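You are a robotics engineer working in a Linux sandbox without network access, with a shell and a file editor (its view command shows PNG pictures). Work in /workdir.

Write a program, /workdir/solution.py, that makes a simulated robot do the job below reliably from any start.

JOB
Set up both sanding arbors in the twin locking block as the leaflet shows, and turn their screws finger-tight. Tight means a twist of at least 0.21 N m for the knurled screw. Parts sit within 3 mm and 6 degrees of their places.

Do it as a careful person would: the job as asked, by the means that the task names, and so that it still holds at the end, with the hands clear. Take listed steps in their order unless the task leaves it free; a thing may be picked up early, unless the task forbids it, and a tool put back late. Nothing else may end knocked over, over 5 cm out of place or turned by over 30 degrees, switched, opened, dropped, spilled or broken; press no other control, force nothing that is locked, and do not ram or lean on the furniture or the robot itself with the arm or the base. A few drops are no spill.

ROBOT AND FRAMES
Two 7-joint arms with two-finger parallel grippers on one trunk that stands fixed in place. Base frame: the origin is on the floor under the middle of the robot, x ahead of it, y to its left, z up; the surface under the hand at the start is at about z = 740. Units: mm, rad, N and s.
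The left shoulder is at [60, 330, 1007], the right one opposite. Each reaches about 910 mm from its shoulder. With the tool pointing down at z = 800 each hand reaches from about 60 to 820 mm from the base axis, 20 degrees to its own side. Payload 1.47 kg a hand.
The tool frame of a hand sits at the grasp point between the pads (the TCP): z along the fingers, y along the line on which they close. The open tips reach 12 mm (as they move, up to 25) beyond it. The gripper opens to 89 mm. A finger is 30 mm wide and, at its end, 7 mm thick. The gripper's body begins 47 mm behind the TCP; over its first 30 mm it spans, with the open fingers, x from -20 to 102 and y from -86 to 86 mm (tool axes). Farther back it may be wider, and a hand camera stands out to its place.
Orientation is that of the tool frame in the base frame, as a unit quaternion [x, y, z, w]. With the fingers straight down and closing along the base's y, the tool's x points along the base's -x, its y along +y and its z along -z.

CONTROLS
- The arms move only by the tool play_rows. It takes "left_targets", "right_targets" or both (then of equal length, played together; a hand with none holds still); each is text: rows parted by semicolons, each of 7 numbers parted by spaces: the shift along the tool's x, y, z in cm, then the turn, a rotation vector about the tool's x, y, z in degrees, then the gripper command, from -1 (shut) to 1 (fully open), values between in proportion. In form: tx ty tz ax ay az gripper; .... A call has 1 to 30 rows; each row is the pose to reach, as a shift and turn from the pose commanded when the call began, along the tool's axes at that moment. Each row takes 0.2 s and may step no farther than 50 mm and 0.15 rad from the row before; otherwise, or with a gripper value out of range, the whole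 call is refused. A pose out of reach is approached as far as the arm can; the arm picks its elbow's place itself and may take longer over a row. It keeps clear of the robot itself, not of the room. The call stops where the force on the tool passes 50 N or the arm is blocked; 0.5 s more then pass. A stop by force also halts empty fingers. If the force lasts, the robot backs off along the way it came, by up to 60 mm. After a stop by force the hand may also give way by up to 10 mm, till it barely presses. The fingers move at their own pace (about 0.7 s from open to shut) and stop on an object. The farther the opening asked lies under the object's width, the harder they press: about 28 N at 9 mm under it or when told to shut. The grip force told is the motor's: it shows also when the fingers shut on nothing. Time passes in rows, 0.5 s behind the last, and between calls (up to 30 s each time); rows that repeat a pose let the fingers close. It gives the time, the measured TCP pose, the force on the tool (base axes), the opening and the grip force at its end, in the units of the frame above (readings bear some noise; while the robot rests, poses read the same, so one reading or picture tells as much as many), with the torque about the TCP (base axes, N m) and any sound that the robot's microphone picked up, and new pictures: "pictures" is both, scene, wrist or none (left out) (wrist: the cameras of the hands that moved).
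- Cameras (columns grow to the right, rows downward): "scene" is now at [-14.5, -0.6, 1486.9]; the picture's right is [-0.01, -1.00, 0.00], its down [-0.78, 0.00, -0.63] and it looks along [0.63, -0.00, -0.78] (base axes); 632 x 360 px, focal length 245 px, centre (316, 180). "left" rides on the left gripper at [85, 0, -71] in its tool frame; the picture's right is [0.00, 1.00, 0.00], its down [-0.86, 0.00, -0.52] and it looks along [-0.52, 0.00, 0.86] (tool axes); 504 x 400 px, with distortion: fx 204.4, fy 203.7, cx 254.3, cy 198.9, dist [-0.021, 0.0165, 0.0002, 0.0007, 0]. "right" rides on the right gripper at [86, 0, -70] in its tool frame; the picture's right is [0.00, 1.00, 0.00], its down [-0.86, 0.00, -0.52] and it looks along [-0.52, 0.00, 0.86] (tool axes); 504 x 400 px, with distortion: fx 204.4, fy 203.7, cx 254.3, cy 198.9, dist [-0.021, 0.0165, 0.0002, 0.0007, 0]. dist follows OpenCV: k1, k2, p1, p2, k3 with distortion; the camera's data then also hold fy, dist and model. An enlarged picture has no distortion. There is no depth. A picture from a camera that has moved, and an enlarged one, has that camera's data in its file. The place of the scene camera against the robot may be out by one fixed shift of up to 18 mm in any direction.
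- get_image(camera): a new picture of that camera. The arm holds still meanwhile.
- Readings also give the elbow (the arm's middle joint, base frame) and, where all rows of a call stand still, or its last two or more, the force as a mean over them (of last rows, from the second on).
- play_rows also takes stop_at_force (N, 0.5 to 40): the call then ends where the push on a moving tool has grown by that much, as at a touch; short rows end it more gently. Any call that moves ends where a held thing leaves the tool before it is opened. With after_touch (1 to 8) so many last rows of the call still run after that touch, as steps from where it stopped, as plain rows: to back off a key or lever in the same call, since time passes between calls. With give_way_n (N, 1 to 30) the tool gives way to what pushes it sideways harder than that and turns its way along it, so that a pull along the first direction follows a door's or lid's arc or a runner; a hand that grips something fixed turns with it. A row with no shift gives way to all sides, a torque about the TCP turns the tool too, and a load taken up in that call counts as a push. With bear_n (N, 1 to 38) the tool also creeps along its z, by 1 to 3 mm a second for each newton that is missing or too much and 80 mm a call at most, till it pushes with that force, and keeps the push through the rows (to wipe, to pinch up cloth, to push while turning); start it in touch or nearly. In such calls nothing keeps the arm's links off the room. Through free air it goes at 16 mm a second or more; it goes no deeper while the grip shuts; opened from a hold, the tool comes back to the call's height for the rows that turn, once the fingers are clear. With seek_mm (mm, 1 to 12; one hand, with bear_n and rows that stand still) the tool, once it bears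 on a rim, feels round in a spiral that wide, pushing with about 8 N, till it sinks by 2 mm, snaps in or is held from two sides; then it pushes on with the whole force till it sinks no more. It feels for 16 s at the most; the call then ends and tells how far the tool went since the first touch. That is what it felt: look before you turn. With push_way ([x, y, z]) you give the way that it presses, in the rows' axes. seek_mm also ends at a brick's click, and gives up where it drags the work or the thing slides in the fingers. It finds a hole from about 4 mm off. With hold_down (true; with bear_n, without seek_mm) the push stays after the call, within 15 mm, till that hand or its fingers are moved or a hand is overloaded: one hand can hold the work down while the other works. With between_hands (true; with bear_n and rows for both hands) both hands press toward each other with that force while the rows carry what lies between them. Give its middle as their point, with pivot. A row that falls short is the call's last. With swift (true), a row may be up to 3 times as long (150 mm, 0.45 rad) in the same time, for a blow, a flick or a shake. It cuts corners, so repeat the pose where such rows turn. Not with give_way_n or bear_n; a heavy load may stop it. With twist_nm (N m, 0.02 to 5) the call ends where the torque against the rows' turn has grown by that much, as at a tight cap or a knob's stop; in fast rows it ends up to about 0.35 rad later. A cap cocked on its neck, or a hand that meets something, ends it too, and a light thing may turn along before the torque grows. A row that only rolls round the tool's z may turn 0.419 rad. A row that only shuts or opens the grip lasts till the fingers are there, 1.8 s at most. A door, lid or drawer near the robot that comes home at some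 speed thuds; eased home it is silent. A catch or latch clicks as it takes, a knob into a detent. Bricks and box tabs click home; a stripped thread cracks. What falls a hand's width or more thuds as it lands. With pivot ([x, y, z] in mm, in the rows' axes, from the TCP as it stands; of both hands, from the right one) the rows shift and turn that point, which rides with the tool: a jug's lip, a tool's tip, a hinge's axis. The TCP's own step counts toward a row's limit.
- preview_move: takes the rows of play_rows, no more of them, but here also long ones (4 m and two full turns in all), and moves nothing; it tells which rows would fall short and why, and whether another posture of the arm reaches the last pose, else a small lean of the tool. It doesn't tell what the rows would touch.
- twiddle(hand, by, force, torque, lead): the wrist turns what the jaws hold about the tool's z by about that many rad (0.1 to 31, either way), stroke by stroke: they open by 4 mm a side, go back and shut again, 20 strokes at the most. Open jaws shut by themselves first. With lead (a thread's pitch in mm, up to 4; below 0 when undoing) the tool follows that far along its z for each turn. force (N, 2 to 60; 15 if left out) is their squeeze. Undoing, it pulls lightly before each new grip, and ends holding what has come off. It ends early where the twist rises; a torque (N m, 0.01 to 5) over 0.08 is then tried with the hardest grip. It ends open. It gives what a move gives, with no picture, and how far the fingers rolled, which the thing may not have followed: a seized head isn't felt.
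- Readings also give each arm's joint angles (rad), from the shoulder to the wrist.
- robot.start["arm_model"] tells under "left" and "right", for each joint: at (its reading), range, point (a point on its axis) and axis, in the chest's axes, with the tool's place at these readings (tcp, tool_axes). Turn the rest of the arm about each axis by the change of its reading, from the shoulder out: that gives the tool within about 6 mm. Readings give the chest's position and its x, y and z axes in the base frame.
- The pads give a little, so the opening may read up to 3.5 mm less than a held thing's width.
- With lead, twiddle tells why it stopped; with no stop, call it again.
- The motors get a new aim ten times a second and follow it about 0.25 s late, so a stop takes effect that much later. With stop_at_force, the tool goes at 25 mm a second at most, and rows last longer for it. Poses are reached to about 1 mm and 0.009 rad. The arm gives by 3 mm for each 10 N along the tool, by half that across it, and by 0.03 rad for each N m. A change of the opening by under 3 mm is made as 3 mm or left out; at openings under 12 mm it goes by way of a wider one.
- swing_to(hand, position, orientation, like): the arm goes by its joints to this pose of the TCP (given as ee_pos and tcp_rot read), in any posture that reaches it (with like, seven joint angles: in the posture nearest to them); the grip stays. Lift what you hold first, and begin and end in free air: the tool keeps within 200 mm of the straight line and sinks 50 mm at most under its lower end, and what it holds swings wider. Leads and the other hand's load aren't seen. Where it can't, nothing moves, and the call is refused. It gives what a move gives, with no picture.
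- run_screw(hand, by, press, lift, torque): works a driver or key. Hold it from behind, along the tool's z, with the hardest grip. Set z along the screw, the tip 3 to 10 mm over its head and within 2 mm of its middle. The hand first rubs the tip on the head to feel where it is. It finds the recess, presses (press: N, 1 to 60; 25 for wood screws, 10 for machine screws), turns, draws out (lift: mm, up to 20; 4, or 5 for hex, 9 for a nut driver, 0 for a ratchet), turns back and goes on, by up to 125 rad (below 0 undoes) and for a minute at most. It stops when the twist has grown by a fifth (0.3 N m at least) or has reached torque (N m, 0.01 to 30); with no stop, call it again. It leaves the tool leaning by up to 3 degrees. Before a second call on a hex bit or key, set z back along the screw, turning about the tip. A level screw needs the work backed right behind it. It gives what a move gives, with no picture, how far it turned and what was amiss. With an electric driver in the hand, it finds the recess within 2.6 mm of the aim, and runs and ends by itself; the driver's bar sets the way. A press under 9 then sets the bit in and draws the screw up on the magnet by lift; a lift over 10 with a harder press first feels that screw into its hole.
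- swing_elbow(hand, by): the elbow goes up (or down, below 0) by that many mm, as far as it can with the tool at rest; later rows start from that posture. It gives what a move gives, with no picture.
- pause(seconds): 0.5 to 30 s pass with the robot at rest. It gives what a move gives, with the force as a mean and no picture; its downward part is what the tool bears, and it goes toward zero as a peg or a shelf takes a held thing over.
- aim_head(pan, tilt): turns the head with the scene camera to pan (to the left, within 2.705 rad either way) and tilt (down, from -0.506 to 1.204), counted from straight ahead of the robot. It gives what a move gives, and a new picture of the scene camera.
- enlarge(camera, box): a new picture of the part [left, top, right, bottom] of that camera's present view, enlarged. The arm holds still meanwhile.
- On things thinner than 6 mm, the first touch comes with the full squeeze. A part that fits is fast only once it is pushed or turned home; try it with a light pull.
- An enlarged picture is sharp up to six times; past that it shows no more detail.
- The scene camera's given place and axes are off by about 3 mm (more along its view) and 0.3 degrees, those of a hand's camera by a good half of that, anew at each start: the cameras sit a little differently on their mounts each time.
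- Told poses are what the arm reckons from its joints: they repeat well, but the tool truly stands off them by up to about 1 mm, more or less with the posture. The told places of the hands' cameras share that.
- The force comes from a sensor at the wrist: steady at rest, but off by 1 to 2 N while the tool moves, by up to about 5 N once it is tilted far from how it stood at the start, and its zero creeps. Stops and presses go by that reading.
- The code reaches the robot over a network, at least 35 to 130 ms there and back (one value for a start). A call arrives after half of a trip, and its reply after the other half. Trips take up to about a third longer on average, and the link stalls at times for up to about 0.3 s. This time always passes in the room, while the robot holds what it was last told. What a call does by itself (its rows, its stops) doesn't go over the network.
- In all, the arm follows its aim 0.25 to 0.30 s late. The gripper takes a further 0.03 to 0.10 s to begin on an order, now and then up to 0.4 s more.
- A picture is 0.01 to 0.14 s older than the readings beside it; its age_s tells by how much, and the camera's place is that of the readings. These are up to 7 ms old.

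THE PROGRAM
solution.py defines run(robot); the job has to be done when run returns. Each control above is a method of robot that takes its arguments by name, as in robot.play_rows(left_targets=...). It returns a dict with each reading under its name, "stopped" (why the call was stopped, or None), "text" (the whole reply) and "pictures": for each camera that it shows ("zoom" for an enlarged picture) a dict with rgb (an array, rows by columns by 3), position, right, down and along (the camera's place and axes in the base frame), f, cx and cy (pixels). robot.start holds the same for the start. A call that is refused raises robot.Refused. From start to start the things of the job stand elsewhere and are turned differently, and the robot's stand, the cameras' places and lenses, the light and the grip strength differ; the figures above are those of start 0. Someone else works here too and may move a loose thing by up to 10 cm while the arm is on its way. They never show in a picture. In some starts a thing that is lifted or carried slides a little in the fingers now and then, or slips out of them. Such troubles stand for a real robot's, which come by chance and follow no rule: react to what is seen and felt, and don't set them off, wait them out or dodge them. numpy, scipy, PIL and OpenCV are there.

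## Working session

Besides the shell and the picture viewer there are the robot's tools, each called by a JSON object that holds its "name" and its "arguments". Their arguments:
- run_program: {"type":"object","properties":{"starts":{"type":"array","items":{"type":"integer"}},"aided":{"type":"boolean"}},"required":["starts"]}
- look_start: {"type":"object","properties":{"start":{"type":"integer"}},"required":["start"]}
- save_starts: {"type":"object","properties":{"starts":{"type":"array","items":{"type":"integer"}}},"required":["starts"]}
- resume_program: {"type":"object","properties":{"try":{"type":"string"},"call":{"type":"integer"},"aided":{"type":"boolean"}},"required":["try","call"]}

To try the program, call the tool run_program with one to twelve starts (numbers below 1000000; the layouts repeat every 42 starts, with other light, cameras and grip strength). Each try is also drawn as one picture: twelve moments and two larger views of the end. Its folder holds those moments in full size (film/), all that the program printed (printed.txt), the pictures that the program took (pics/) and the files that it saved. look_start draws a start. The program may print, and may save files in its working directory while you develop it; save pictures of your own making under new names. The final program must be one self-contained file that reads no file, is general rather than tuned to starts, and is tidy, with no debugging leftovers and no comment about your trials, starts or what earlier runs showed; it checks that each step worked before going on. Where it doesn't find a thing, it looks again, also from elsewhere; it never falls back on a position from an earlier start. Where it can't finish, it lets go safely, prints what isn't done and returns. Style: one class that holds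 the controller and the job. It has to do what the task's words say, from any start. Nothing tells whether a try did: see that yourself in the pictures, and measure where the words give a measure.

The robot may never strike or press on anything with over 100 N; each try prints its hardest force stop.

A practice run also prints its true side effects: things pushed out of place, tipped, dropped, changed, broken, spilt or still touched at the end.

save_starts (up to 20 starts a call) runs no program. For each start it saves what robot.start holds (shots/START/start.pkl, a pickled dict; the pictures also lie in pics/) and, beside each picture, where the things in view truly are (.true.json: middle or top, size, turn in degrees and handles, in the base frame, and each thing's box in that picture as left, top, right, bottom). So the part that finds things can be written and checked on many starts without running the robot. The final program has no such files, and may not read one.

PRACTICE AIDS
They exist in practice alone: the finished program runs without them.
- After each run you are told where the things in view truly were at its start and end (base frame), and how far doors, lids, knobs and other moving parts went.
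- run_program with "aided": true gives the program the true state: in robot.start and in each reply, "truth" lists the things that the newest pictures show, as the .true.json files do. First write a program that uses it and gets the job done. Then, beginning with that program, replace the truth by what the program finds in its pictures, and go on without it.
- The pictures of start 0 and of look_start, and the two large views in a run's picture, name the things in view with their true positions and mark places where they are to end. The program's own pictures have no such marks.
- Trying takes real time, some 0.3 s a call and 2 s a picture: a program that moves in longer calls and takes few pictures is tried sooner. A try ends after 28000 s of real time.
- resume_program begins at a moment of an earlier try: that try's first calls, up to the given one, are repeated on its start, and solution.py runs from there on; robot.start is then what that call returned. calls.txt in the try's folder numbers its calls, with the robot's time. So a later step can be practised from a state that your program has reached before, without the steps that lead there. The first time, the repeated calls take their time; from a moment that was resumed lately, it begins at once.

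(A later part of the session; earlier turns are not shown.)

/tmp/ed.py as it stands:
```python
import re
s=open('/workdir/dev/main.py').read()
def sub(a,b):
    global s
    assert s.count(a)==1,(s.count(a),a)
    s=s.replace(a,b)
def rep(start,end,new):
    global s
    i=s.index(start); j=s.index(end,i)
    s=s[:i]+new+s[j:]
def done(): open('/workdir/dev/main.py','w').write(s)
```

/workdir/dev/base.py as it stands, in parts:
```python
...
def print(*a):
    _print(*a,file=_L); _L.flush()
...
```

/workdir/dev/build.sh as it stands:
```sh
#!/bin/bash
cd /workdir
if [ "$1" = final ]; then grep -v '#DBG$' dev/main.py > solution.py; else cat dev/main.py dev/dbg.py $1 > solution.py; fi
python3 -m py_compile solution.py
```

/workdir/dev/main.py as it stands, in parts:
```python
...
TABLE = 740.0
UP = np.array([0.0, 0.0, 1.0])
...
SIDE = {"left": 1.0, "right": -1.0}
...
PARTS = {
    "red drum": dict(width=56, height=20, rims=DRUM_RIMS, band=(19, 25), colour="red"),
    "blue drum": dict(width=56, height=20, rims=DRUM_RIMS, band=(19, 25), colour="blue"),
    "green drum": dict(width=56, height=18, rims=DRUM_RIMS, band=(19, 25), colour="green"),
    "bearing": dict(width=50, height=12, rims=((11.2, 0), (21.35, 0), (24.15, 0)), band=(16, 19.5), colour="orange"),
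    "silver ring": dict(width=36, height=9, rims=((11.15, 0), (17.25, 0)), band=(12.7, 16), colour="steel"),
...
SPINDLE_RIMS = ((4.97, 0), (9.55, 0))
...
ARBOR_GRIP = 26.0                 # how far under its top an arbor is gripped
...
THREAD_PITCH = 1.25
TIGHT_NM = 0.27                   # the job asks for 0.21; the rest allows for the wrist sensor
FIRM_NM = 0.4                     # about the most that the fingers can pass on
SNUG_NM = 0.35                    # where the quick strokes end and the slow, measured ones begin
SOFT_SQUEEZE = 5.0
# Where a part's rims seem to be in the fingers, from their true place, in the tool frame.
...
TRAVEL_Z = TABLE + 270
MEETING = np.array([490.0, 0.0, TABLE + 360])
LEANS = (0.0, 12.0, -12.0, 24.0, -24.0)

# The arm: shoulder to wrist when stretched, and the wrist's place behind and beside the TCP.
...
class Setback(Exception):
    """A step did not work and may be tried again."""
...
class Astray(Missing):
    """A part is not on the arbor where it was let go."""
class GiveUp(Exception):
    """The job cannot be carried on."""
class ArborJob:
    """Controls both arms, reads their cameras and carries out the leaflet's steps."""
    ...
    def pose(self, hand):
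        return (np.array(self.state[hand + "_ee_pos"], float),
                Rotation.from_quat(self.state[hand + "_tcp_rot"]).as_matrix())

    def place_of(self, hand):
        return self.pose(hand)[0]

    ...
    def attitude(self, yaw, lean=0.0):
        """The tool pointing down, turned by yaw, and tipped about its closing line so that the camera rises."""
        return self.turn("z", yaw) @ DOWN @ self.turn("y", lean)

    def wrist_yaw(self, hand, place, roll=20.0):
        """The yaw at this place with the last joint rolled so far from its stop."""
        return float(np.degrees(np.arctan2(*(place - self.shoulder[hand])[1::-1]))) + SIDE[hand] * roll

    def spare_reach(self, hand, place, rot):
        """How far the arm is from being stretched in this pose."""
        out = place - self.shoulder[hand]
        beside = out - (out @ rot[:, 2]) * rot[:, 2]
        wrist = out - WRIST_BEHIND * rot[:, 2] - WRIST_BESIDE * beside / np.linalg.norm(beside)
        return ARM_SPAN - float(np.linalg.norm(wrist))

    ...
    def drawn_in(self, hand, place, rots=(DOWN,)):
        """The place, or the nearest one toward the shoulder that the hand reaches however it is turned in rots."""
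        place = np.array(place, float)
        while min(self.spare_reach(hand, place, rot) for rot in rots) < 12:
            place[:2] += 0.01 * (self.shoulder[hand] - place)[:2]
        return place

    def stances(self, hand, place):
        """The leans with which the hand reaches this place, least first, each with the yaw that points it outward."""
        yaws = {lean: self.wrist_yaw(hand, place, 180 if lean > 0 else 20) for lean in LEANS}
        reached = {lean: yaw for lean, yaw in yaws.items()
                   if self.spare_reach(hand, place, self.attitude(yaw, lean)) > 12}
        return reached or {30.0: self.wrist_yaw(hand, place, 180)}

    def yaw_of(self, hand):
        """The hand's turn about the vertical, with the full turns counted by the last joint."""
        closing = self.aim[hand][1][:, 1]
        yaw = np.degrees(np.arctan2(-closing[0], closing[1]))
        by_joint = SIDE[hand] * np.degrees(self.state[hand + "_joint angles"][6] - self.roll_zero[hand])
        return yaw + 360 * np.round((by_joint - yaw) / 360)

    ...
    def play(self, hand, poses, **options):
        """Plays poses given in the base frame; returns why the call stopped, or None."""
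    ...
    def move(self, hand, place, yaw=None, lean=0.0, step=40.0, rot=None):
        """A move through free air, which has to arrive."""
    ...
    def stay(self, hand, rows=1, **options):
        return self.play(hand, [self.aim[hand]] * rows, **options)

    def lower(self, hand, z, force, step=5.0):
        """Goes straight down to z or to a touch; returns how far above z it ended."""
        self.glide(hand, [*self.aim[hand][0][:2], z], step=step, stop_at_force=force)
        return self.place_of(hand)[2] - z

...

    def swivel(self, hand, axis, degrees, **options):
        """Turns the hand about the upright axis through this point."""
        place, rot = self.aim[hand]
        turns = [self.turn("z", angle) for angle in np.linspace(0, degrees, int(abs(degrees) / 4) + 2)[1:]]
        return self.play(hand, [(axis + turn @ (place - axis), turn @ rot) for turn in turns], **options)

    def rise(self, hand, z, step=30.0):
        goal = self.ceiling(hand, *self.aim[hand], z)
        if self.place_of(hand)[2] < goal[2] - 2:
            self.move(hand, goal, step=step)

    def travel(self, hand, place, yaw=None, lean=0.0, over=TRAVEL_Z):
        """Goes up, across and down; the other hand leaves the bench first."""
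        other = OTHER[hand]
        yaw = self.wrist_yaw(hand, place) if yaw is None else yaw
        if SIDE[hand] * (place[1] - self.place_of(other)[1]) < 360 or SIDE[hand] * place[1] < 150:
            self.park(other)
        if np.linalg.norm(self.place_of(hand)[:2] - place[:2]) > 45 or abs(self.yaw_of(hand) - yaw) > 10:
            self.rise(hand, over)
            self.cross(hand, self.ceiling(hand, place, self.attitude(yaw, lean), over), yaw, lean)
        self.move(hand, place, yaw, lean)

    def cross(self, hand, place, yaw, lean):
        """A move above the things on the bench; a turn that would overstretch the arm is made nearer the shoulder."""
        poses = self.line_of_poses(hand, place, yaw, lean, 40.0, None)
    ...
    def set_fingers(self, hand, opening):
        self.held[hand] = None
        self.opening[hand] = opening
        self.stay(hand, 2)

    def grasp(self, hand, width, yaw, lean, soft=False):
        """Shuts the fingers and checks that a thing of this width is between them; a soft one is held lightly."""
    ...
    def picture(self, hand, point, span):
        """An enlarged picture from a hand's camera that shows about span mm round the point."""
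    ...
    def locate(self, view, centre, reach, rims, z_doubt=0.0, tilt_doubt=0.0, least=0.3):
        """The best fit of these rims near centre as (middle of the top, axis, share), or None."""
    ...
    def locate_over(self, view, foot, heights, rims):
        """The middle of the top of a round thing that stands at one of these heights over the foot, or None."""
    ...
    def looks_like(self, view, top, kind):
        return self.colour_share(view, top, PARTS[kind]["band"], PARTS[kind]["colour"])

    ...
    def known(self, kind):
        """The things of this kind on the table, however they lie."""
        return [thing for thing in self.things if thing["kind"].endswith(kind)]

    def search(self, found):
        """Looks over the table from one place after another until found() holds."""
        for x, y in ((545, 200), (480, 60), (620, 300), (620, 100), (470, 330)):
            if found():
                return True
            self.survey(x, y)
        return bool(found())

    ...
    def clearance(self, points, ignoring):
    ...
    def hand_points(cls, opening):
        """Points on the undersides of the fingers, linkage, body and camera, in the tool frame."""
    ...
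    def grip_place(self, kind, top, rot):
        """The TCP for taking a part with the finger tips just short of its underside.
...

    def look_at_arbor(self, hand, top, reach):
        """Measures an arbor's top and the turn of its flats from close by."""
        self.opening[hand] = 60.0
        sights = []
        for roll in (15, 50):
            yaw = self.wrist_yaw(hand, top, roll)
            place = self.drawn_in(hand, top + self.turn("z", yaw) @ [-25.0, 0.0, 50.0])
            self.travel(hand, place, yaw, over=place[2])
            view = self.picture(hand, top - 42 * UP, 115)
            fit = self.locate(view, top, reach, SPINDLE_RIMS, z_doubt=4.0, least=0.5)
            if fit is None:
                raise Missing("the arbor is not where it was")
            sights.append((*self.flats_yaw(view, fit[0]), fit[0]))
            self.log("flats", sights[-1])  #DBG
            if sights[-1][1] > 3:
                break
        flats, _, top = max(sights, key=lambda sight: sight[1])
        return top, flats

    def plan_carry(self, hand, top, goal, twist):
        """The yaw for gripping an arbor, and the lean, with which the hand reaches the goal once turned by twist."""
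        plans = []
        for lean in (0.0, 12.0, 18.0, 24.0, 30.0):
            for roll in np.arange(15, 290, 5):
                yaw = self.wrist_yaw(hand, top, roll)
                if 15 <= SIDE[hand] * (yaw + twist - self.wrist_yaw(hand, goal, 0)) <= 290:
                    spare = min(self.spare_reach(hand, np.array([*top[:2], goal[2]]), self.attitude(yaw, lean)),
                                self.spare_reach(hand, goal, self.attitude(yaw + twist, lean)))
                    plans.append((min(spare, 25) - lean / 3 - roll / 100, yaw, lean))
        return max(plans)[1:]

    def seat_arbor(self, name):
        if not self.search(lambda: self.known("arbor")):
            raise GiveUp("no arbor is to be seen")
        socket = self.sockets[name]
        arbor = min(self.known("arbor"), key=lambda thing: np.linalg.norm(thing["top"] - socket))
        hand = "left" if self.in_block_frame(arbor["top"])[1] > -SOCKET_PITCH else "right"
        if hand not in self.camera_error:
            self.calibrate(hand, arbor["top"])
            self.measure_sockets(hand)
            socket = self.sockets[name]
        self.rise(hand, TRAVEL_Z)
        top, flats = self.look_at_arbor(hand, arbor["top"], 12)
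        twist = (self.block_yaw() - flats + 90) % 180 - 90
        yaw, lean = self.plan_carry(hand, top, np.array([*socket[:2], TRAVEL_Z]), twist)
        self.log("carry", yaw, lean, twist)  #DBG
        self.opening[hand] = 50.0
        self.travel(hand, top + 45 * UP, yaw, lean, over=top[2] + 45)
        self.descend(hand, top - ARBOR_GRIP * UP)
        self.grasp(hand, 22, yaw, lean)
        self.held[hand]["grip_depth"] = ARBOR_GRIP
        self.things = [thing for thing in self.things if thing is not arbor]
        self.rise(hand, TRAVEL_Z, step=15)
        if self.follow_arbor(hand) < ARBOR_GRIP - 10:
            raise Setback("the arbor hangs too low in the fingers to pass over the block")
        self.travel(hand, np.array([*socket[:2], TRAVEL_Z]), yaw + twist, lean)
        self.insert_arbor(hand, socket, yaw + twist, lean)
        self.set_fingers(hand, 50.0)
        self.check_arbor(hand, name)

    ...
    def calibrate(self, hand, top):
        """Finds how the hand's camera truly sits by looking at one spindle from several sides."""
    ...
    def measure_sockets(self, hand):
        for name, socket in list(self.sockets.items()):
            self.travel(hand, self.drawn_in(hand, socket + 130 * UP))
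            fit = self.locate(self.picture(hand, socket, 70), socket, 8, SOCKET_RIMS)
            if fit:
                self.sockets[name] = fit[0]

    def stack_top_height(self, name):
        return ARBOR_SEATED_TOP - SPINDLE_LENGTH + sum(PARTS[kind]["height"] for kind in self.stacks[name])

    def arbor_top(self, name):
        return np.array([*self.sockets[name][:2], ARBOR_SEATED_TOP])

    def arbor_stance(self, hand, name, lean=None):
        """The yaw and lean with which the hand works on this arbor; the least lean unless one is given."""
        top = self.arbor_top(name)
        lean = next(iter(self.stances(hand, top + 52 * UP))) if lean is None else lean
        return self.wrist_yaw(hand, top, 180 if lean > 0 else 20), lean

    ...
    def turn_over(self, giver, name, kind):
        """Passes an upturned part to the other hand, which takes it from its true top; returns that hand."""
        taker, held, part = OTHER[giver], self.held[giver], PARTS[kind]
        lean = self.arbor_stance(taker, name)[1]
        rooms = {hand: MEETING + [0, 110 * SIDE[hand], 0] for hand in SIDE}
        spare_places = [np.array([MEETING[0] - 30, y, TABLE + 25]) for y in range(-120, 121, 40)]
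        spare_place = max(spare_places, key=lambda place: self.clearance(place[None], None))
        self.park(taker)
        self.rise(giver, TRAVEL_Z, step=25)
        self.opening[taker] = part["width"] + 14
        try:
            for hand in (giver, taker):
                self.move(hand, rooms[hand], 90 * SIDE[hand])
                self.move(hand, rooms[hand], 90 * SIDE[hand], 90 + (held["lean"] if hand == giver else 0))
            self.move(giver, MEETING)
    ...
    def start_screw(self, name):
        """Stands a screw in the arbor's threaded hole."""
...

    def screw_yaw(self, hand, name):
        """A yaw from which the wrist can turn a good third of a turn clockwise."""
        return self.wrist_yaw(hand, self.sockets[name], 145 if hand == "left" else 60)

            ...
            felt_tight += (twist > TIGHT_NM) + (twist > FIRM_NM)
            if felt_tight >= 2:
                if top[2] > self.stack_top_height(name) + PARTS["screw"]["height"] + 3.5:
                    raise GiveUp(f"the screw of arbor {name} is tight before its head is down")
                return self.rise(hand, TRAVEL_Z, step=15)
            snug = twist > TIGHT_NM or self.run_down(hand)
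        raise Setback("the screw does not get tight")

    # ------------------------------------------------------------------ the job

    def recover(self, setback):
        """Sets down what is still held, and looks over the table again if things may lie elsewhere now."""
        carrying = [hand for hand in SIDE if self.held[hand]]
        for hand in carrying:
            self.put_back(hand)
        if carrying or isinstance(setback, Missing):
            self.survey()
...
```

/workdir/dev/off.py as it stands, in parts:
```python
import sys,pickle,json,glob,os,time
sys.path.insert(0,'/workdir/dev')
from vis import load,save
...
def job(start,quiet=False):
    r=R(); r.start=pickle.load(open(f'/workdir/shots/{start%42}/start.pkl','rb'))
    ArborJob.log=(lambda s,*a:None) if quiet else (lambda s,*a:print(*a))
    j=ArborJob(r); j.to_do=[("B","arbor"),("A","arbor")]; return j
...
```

View /workdir/runs/029_start25/film.png

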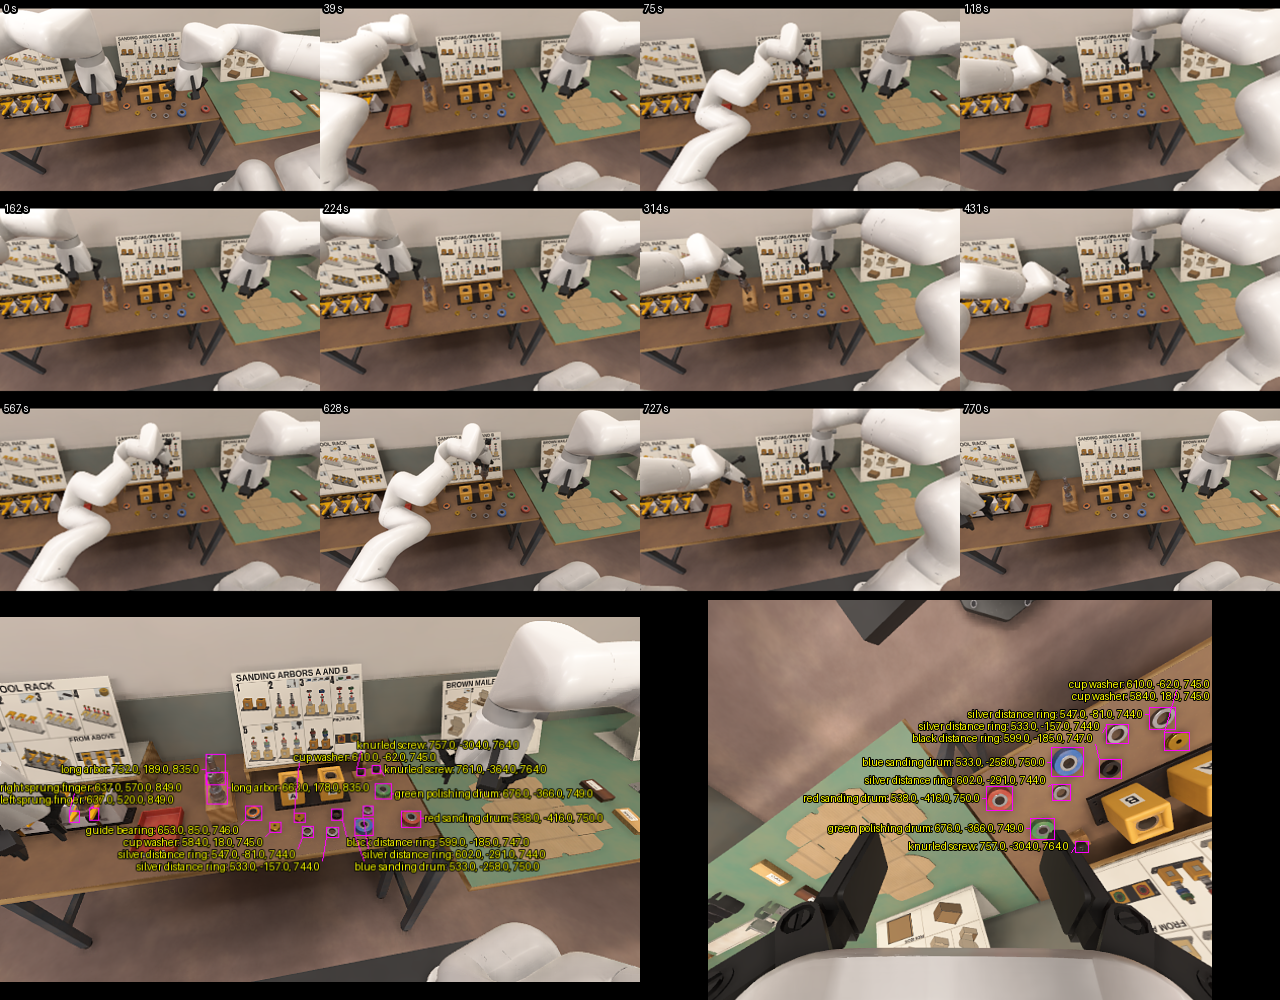

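```bash
cd /workdir && cp dev/main.py dev/main_v6.py && cat > /tmp/e5.py <<'EOF'
exec(open('/tmp/ed.py').read())
sub('''LEANS = (0.0, 12.0, -12.0, 24.0, -24.0)
''','''STROKE = 120.0                    # how far the wrist turns a screw with one grip
# Leans of the hand: the easy ones, either way, and those that point it outward to reach farther.
LEANS = (0.0, 12.0, -12.0, 24.0, -24.0)
OUTWARD_LEANS = (0.0, 12.0, 18.0, 24.0, 30.0, 36.0, 42.0, 48.0, 54.0, 60.0)
''')
rep('''    def stances(self, hand, place):''','''    def yaw_of(self, hand):''','''    def nearer_hand(self, place):
        return min(SIDE, key=lambda hand: np.linalg.norm(place - self.shoulder[hand]))

    def least_lean(self, hand, place, yaw, spare):
        """The least outward lean with which the hand reaches this place with so much to spare."""
        return next((lean for lean in OUTWARD_LEANS
                     if self.spare_reach(hand, place, self.attitude(yaw, lean)) > spare), OUTWARD_LEANS[-1])

    def stances(self, hand, place):
        """The leans with which the hand reaches this place, least first."""
        yaws = {lean: self.wrist_yaw(hand, place, 180 if lean > 0 else 20) for lean in LEANS}
        reached = [lean for lean in LEANS if self.spare_reach(hand, place, self.attitude(yaws[lean], lean)) > 12]
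        return reached or [self.least_lean(hand, place, self.wrist_yaw(hand, place, 180), 12)]

''')
sub('''        lean = next(iter(self.stances(hand, top + 52 * UP))) if lean is None else lean
''','''        lean = self.stances(hand, top + 52 * UP)[0] if lean is None else lean
''')
sub('''        turns = [self.turn("z", angle) for angle in np.linspace(0, degrees, int(abs(degrees) / 4) + 2)[1:]]
        return self.play(hand, [(axis + turn @ (place - axis), turn @ rot) for turn in turns], **options)
''','''        rows = min(int(abs(degrees) / 4) + 1, 20)
        turns = [self.turn("z", degrees * (row + 1) / rows) for row in range(rows)]
        self.play(hand, [(axis + turn @ (place - axis), turn @ rot) for turn in turns])
''')
sub('''    def swivel(self, hand, axis, degrees, **options):''','''    def swivel(self, hand, axis, degrees):''')
sub('''            self.rise(hand, over)
            self.cross(''','''            self.rise(hand, over)
            start, rot = self.aim[hand]
            if start[2] < over - 20:
                self.log("CORNER", start, over)  #DBG
                self.move(hand, self.drawn_in(hand, [*start[:2], over], [rot]))
            self.cross(''')
rep('''    def plan_carry(self, hand, top, goal, twist):''','''        if hand not in self.camera_error:
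            self.calibrate(hand, arbor["top"])''','''    def plan_carry(self, hand, arbor, name, twist):
        """The yaw for gripping an arbor, and the lean, with which the hand reaches the socket once turned by twist."""
        top, goal = arbor["top"], self.arbor_top(name)
        plans = []
        for lean in OUTWARD_LEANS:
            for roll in np.arange(15, 290, 5):
                yaw = self.wrist_yaw(hand, top, roll)
                if 15 <= SIDE[hand] * (yaw + twist - self.wrist_yaw(hand, goal, 0)) <= 290:
                    ends = ((top, self.attitude(yaw, lean)), (goal, self.attitude(yaw + twist, lean)))
                    spare = min(self.spare_reach(hand, np.array([*end[:2], TRAVEL_Z]), rot) for end, rot in ends)
                    room = min(self.clearance(self.hand_points(50.0) @ rot.T + end - ARBOR_GRIP * UP, arbor)
                               for end, rot in ends)
                    plans.append((min(spare, 25) + 3 * min(room - 8, 0) - lean / 3 - roll / 100, yaw, lean))
        self.log("carry plan", max(plans))  #DBG
        return max(plans)[1:]

    def next_arbor(self, name):
        """The arbor that stands loose in this socket, else the one that is easiest to reach."""
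        if not self.search(lambda: self.known("arbor")):
            raise GiveUp("no arbor is to be seen")
        return min(self.known("arbor"), key=lambda arbor: (
            np.linalg.norm((arbor["top"] - self.sockets[name])[:2]) > 20,
            np.linalg.norm(arbor["top"] - self.shoulder[self.nearer_hand(arbor["top"])])))

    def seat_arbor(self, name):
        arbor = self.next_arbor(name)
        hand = self.nearer_hand(arbor["top"])
''')
sub('''            self.measure_sockets(hand)
            socket = self.sockets[name]
        self.rise(hand, TRAVEL_Z)
        top, flats = self.look_at_arbor(hand, arbor["top"], 12)
''','''            self.measure_sockets(hand)
        self.rise(hand, TRAVEL_Z)
        arbor["top"], flats = self.look_at_arbor(hand, arbor["top"])
        top, socket = arbor["top"], self.sockets[name]
''')
sub('''    def look_at_arbor(self, hand, top, reach):''','''    def look_at_arbor(self, hand, top):''')
sub('''self.locate(view, top, reach, SPINDLE_RIMS, z_doubt=4.0, least=0.5)''','''self.locate(view, top, 12, SPINDLE_RIMS, z_doubt=4.0, least=0.5)''')
sub('''self.plan_carry(hand, top, np.array([*socket[:2], TRAVEL_Z]), twist)''','''self.plan_carry(hand, arbor, name, twist)''')
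sub('''            self.travel(hand, self.drawn_in(hand, socket + 130 * UP))
''','''            self.travel(hand, socket + 130 * UP, *self.arbor_stance(hand, name))
''')
sub('''        spare_places = [np.array([MEETING[0] - 30, y, TABLE + 25]) for y in range(-120, 121, 40)]
''','''        block = (self.sockets["A"] + self.sockets["B"]) / 2
        spare_places = [np.array([block[0] - 140, block[1] + y, TABLE + 25]) for y in range(-120, 121, 40)]
''')
rep('''    def screw_yaw(self, hand, name):''','''    # ------------------------------------------------------------------ the job''','''    def screw_stance(self, hand, name):
        """The yaw from which the wrist can make a whole stroke clockwise over this arbor, and the lean that it needs."""
        above = self.arbor_top(name) + 68 * UP
        yaw = self.wrist_yaw(hand, above, 180) + STROKE / 2
        lean = self.least_lean(hand, above, yaw, 5)
        return yaw if lean else self.wrist_yaw(hand, above, 145 if hand == "left" else 60), lean

    def find_screw_head(self, hand, name):
        """The middle of the head of the screw in this arbor, or None."""
        washer = np.array([*self.sockets[name][:2], self.stack_top_height(name)])
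        yaw, lean = self.screw_stance(hand, name)
        above = self.drawn_in(hand, washer + 68 * UP, [self.attitude(yaw, lean)])
        self.rise(hand, above[2], step=15)
        self.opening[hand] = 44.0
        for turn in (0.0, -50.0):
            self.travel(hand, above, yaw + turn, lean, over=above[2])
            self.stay(hand)
            view = self.picture(hand, washer + 21 * UP, 60)
            top = self.locate_over(view, washer, np.arange(15, 31, 1.5), PARTS["screw"]["rims"])
            if top is not None and self.looks_like(view, top, "screw") > 0.5:
                return top
        return None

    def grip_screw(self, hand):
        """Shuts the fingers on the head of a screw that stays in its arbor."""
        self.grasp(hand, PARTS["screw"]["width"], self.yaw_of(hand), 0.0)
        self.held[hand] = None

    def turn_screw(self, hand, top, degrees):
        """Turns the gripped screw clockwise; returns the twist about its axis as the turn ends, in N m."""
        self.swivel(hand, top, -degrees)
        shift = np.cross((self.place_of(hand) - top) / 1000, self.state[hand + "_ft_force"])
        self.log("   twist", self.state[hand + "_torque"][2], shift[2], self.state[hand + "_grip_width"])  #DBG
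        return abs(self.state[hand + "_torque"][2] + shift[2])

    def firm_up(self, hand, top):
        """Turns the screw on with the full grip for as far as fingers can; returns the twist it took, in N m."""
        self.grip_screw(hand)
        twists = []
        while len(twists) < 10 and sum(twist > FIRM_NM for twist in twists) < 2:
            twists.append(self.turn_screw(hand, top, STROKE / 10))
        self.swivel(hand, top, 4)
        self.set_fingers(hand, 44.0)
        self.log("FIRM", np.round(twists, 2).tolist())  #DBG
        return sorted(twists)[-2]

    def run_down(self, hand):
        """Twiddles the screw in with the upright hand; returns whether it has begun to resist."""
        self.state = self.robot.twiddle(hand=hand, by=31, force=15, torque=SNUG_NM, lead=THREAD_PITCH)
        self.aim[hand], self.opening[hand] = self.pose(hand), self.state[hand + "_grip_width"]
        self.dbg_state(hand, self.state.get("fingers rolled"))  #DBG
        self.log("TWIDDLE", self.state.get("fingers rolled"), self.state.get("strokes"), self.state["stopped"])  #DBG
        return bool(self.state["stopped"])

    def run_down_leaning(self, hand, top):
        """The same for a leaning hand, which has to swing round the screw's axis instead of its own."""
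        place, rot = self.aim[hand]
        for _ in range(8):
            self.grip_screw(hand)
            twist = self.turn_screw(hand, top, STROKE)
            self.set_fingers(hand, 44.0)
            if twist > RESISTING_NM:
                return True
            self.swivel(hand, top, STROKE)
            self.move(hand, place, rot=rot)
        return False

    def fasten(self, name):
        """Starts a screw unless one is there, runs it down, and turns it until it has been felt to be tight twice."""
        hand = self.nearer_hand(self.arbor_top(name))
        yaw, lean = self.screw_stance(hand, name)
        if not self.placed_by:
            self.start_screw(name)
        snug, felt_tight = False, 0
        for _ in range(12):
            top = self.find_screw_head(hand, name)
            if top is None:
                raise Astray("the screw is not in the arbor")
            grip = self.grip_place("screw", top, self.attitude(yaw, lean))
            self.move(hand, grip + 25 * UP, yaw, lean)
            self.lower(hand, grip[2], 6)
            if not snug:
                snug = self.run_down_leaning(hand, top) if lean else self.run_down(hand)
                continue
            twist = self.firm_up(hand, top)
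            snug = twist > RESISTING_NM
            felt_tight += (twist > TIGHT_NM) + (twist > FIRM_NM)
            if felt_tight >= 2:
                if top[2] > self.stack_top_height(name) + PARTS["screw"]["height"] + 3.5:
                    raise GiveUp(f"the screw of arbor {name} is tight before its head is down")
                return self.rise(hand, TRAVEL_Z, step=15)
        raise Setback("the screw does not get tight")

''')
sub('''SNUG_NM = 0.35                    # where the quick strokes end and the slow, measured ones begin
''','''SNUG_NM = 0.35                    # where twiddling ends and the slow, measured strokes begin
RESISTING_NM = 0.15               # more than a free-running screw takes
''')
done()
EOF
python3 /tmp/e5.py && dev/build.sh && grep -n 'swivel(' dev/main.py && cat > /tmp/t4.py <<'EOF'
import sys; sys.path.insert(0,'/workdir/dev')
from off import *
j=job(4,True)
for sh in [(0,0),(50,-50),(100,-100),(150,-150),(100,0),(100,100),(0,-150),(-100,0),(-50,100),(150,0)]:
    d=np.array([*sh,0.])
    j.sockets={'A':np.array([598,49,828.])+d,'B':np.array([598,-83,828.])+d}
    j.things=[dict(kind='arbor',top=np.array([562,278,921.])+d),dict(kind='arbor',top=np.array([652,289,921.])+d)]
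    j.stands={'arbor':[t['top'] for t in j.things]}
    out=[]
    for name in 'BA':
        j.to_do=[(n,'arbor') for n in 'BA'['BA'.index(name):]]
        a=j.next_arbor(name); h=j.nearer_hand(a['top']); last=[]
        ArborJob.log=lambda s,*x:last.append(x)
        t=time.time(); j.plan_carry(h,a,name,-20); out.append((name,h[0],np.round(last[0][1]).tolist(),round(time.time()-t,1)))
        j.things=[t for t in j.things if t is not a]
    print(sh,out,[(n,h[0],j.stances(h,j.arbor_top(n)+52*UP)[0]) for n in 'AB' for h in SIDE],[(n,j.nearer_hand(j.arbor_top(n))[0],j.screw_stance(j.nearer_hand(j.arbor_top(n)),n)[1]) for n in 'AB'])
EOF
python3 /tmp/t4.py
```

```text
269:    def swivel(self, hand, axis, degrees):
1271:                self.swivel(hand, spindle, SIDE[hand] * twist)
1373:        self.swivel(hand, top, -degrees)
1384:        self.swivel(hand, top, 4)
1406:            self.swivel(hand, top, STROKE)
(0, 0) [('B', 'l', [20.0, 104.0, 12.0], 0.7), ('A', 'l', [25.0, 11.0, 0.0], 0.7)] [('A', 'l', 0.0), ('A', 'r', 0.0), ('B', 'l', 12.0), ('B', 'r', 0.0)] [('A', 'l', 0.0), ('B', 'r', 0.0)]
(50, -50) [('B', 'l', [16.0, 135.0, 24.0], 0.7), ('A', 'l', [20.0, 107.0, 12.0], 0.7)] [('A', 'l', 0.0), ('A', 'r', 0.0), ('B', 'l', 24.0), ('B', 'r', 0.0)] [('A', 'r', 0.0), ('B', 'r', 0.0)]
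(100, -100) [('B', 'l', [9.0, 141.0, 42.0], 0.7), ('A', 'l', [16.0, 138.0, 24.0], 0.7)] [('A', 'l', 24.0), ('A', 'r', 12.0), ('B', 'l', 36.0), ('B', 'r', 0.0)] [('A', 'r', 12.0), ('B', 'r', 0.0)]
(150, -150) [('B', 'l', [-11.0, 163.0, 60.0], 0.7), ('A', 'l', [11.0, 166.0, 36.0], 0.7)] [('A', 'l', 36.0), ('A', 'r', 12.0), ('B', 'l', 60.0), ('B', 'r', 12.0)] [('A', 'r', 24.0), ('B', 'r', 12.0)]
(100, 0) [('B', 'l', [15.0, 155.0, 24.0], 0.7), ('A', 'l', [20.0, 142.0, 12.0], 0.7)] [('A', 'l', 12.0), ('A', 'r', 24.0), ('B', 'l', 24.0), ('B', 'r', 12.0)] [('A', 'l', 12.0), ('B', 'r', 12.0)]
(100, 100) [('B', 'l', [18.0, 130.0, 18.0], 0.6), ('A', 'l', [20.0, 145.0, 12.0], 0.7)] [('A', 'l', 0.0), ('A', 'r', 30.0), ('B', 'l', 12.0), ('B', 'r', 12.0)] [('A', 'l', 0.0), ('B', 'l', 18.0)]
(0, -150) [('B', 'l', [13.0, 133.0, 30.0], 0.7), ('A', 'l', [20.0, 117.0, 12.0], 0.7)] [('A', 'l', 12.0), ('A', 'r', 0.0), ('B', 'l', 24.0), ('B', 'r', 0.0)] [('A', 'r', 0.0), ('B', 'r', 0.0)]
(-100, 0) [('B', 'l', [25.0, 8.0, 0.0], 0.6), ('A', 'l', [25.0, 10.0, 0.0], 0.7)] [('A', 'l', 0.0), ('A', 'r', 0.0), ('B', 'l', 0.0), ('B', 'r', 0.0)] [('A', 'l', 0.0), ('B', 'r', 0.0)]
(-50, 100) [('B', 'l', [25.0, 21.0, 0.0], 0.7), ('A', 'l', [25.0, 21.0, 0.0], 0.7)] [('A', 'l', 0.0), ('A', 'r', 12.0), ('B', 'l', 0.0), ('B', 'r', 0.0)] [('A', 'l', 0.0), ('B', 'l', 0.0)]
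(150, 0) [('B', 'l', [11.0, 150.0, 36.0], 0.7), ('A', 'l', [16.0, 147.0, 24.0], 0.7)] [('A', 'l', 24.0), ('A', 'r', 24.0), ('B', 'l', 30.0), ('B', 'r', 12.0)] [('A', 'l', 30.0), ('B', 'r', 24.0)]
```

```bash
cd /workdir; ls; ls dev; wc -l dev/main.py; cat dev/build.sh; cat dev/sum.sh; cat dev/lg.sh
```

```text
__pycache__
dev
pics
runs
shots
solution.py
start0
base.py
build.sh
dbg.py
lg.sh
main.py
main_v1.py
main_v2.py
main_v3.py
main_v4.py
main_v5.py
main_v6.py
off.py
pk.sh
probe.py
sum.sh
vis.py
1490 dev/main.py
#!/bin/bash
cd /workdir
if [ "$1" = final ]; then grep -v '#DBG$' dev/main.py > solution.py; else cat dev/main.py dev/dbg.py $1 > solution.py; fi
python3 -m py_compile solution.py
#!/bin/bash
for d in /workdir/runs/$1_start*; do echo "== $(basename $d)"; grep "SETBACK\|FIRM\|SOUND\|arbor twist\|passed its limit\|STUDY\|handover" $d/log.txt | cut -c1-150; head -3 $d/printed.txt; done
#!/bin/bash
# short log of a run
grep -v '^\[[0-9]*\]   \.' /workdir/runs/$1/log.txt | grep '^\[' | grep -v "\] locate\|\] stock\|\] flats\|\] plan\|\] held\|\] spindle\|\] carry${2:+\\|$2}" | cut -c1-${3:-170}
```

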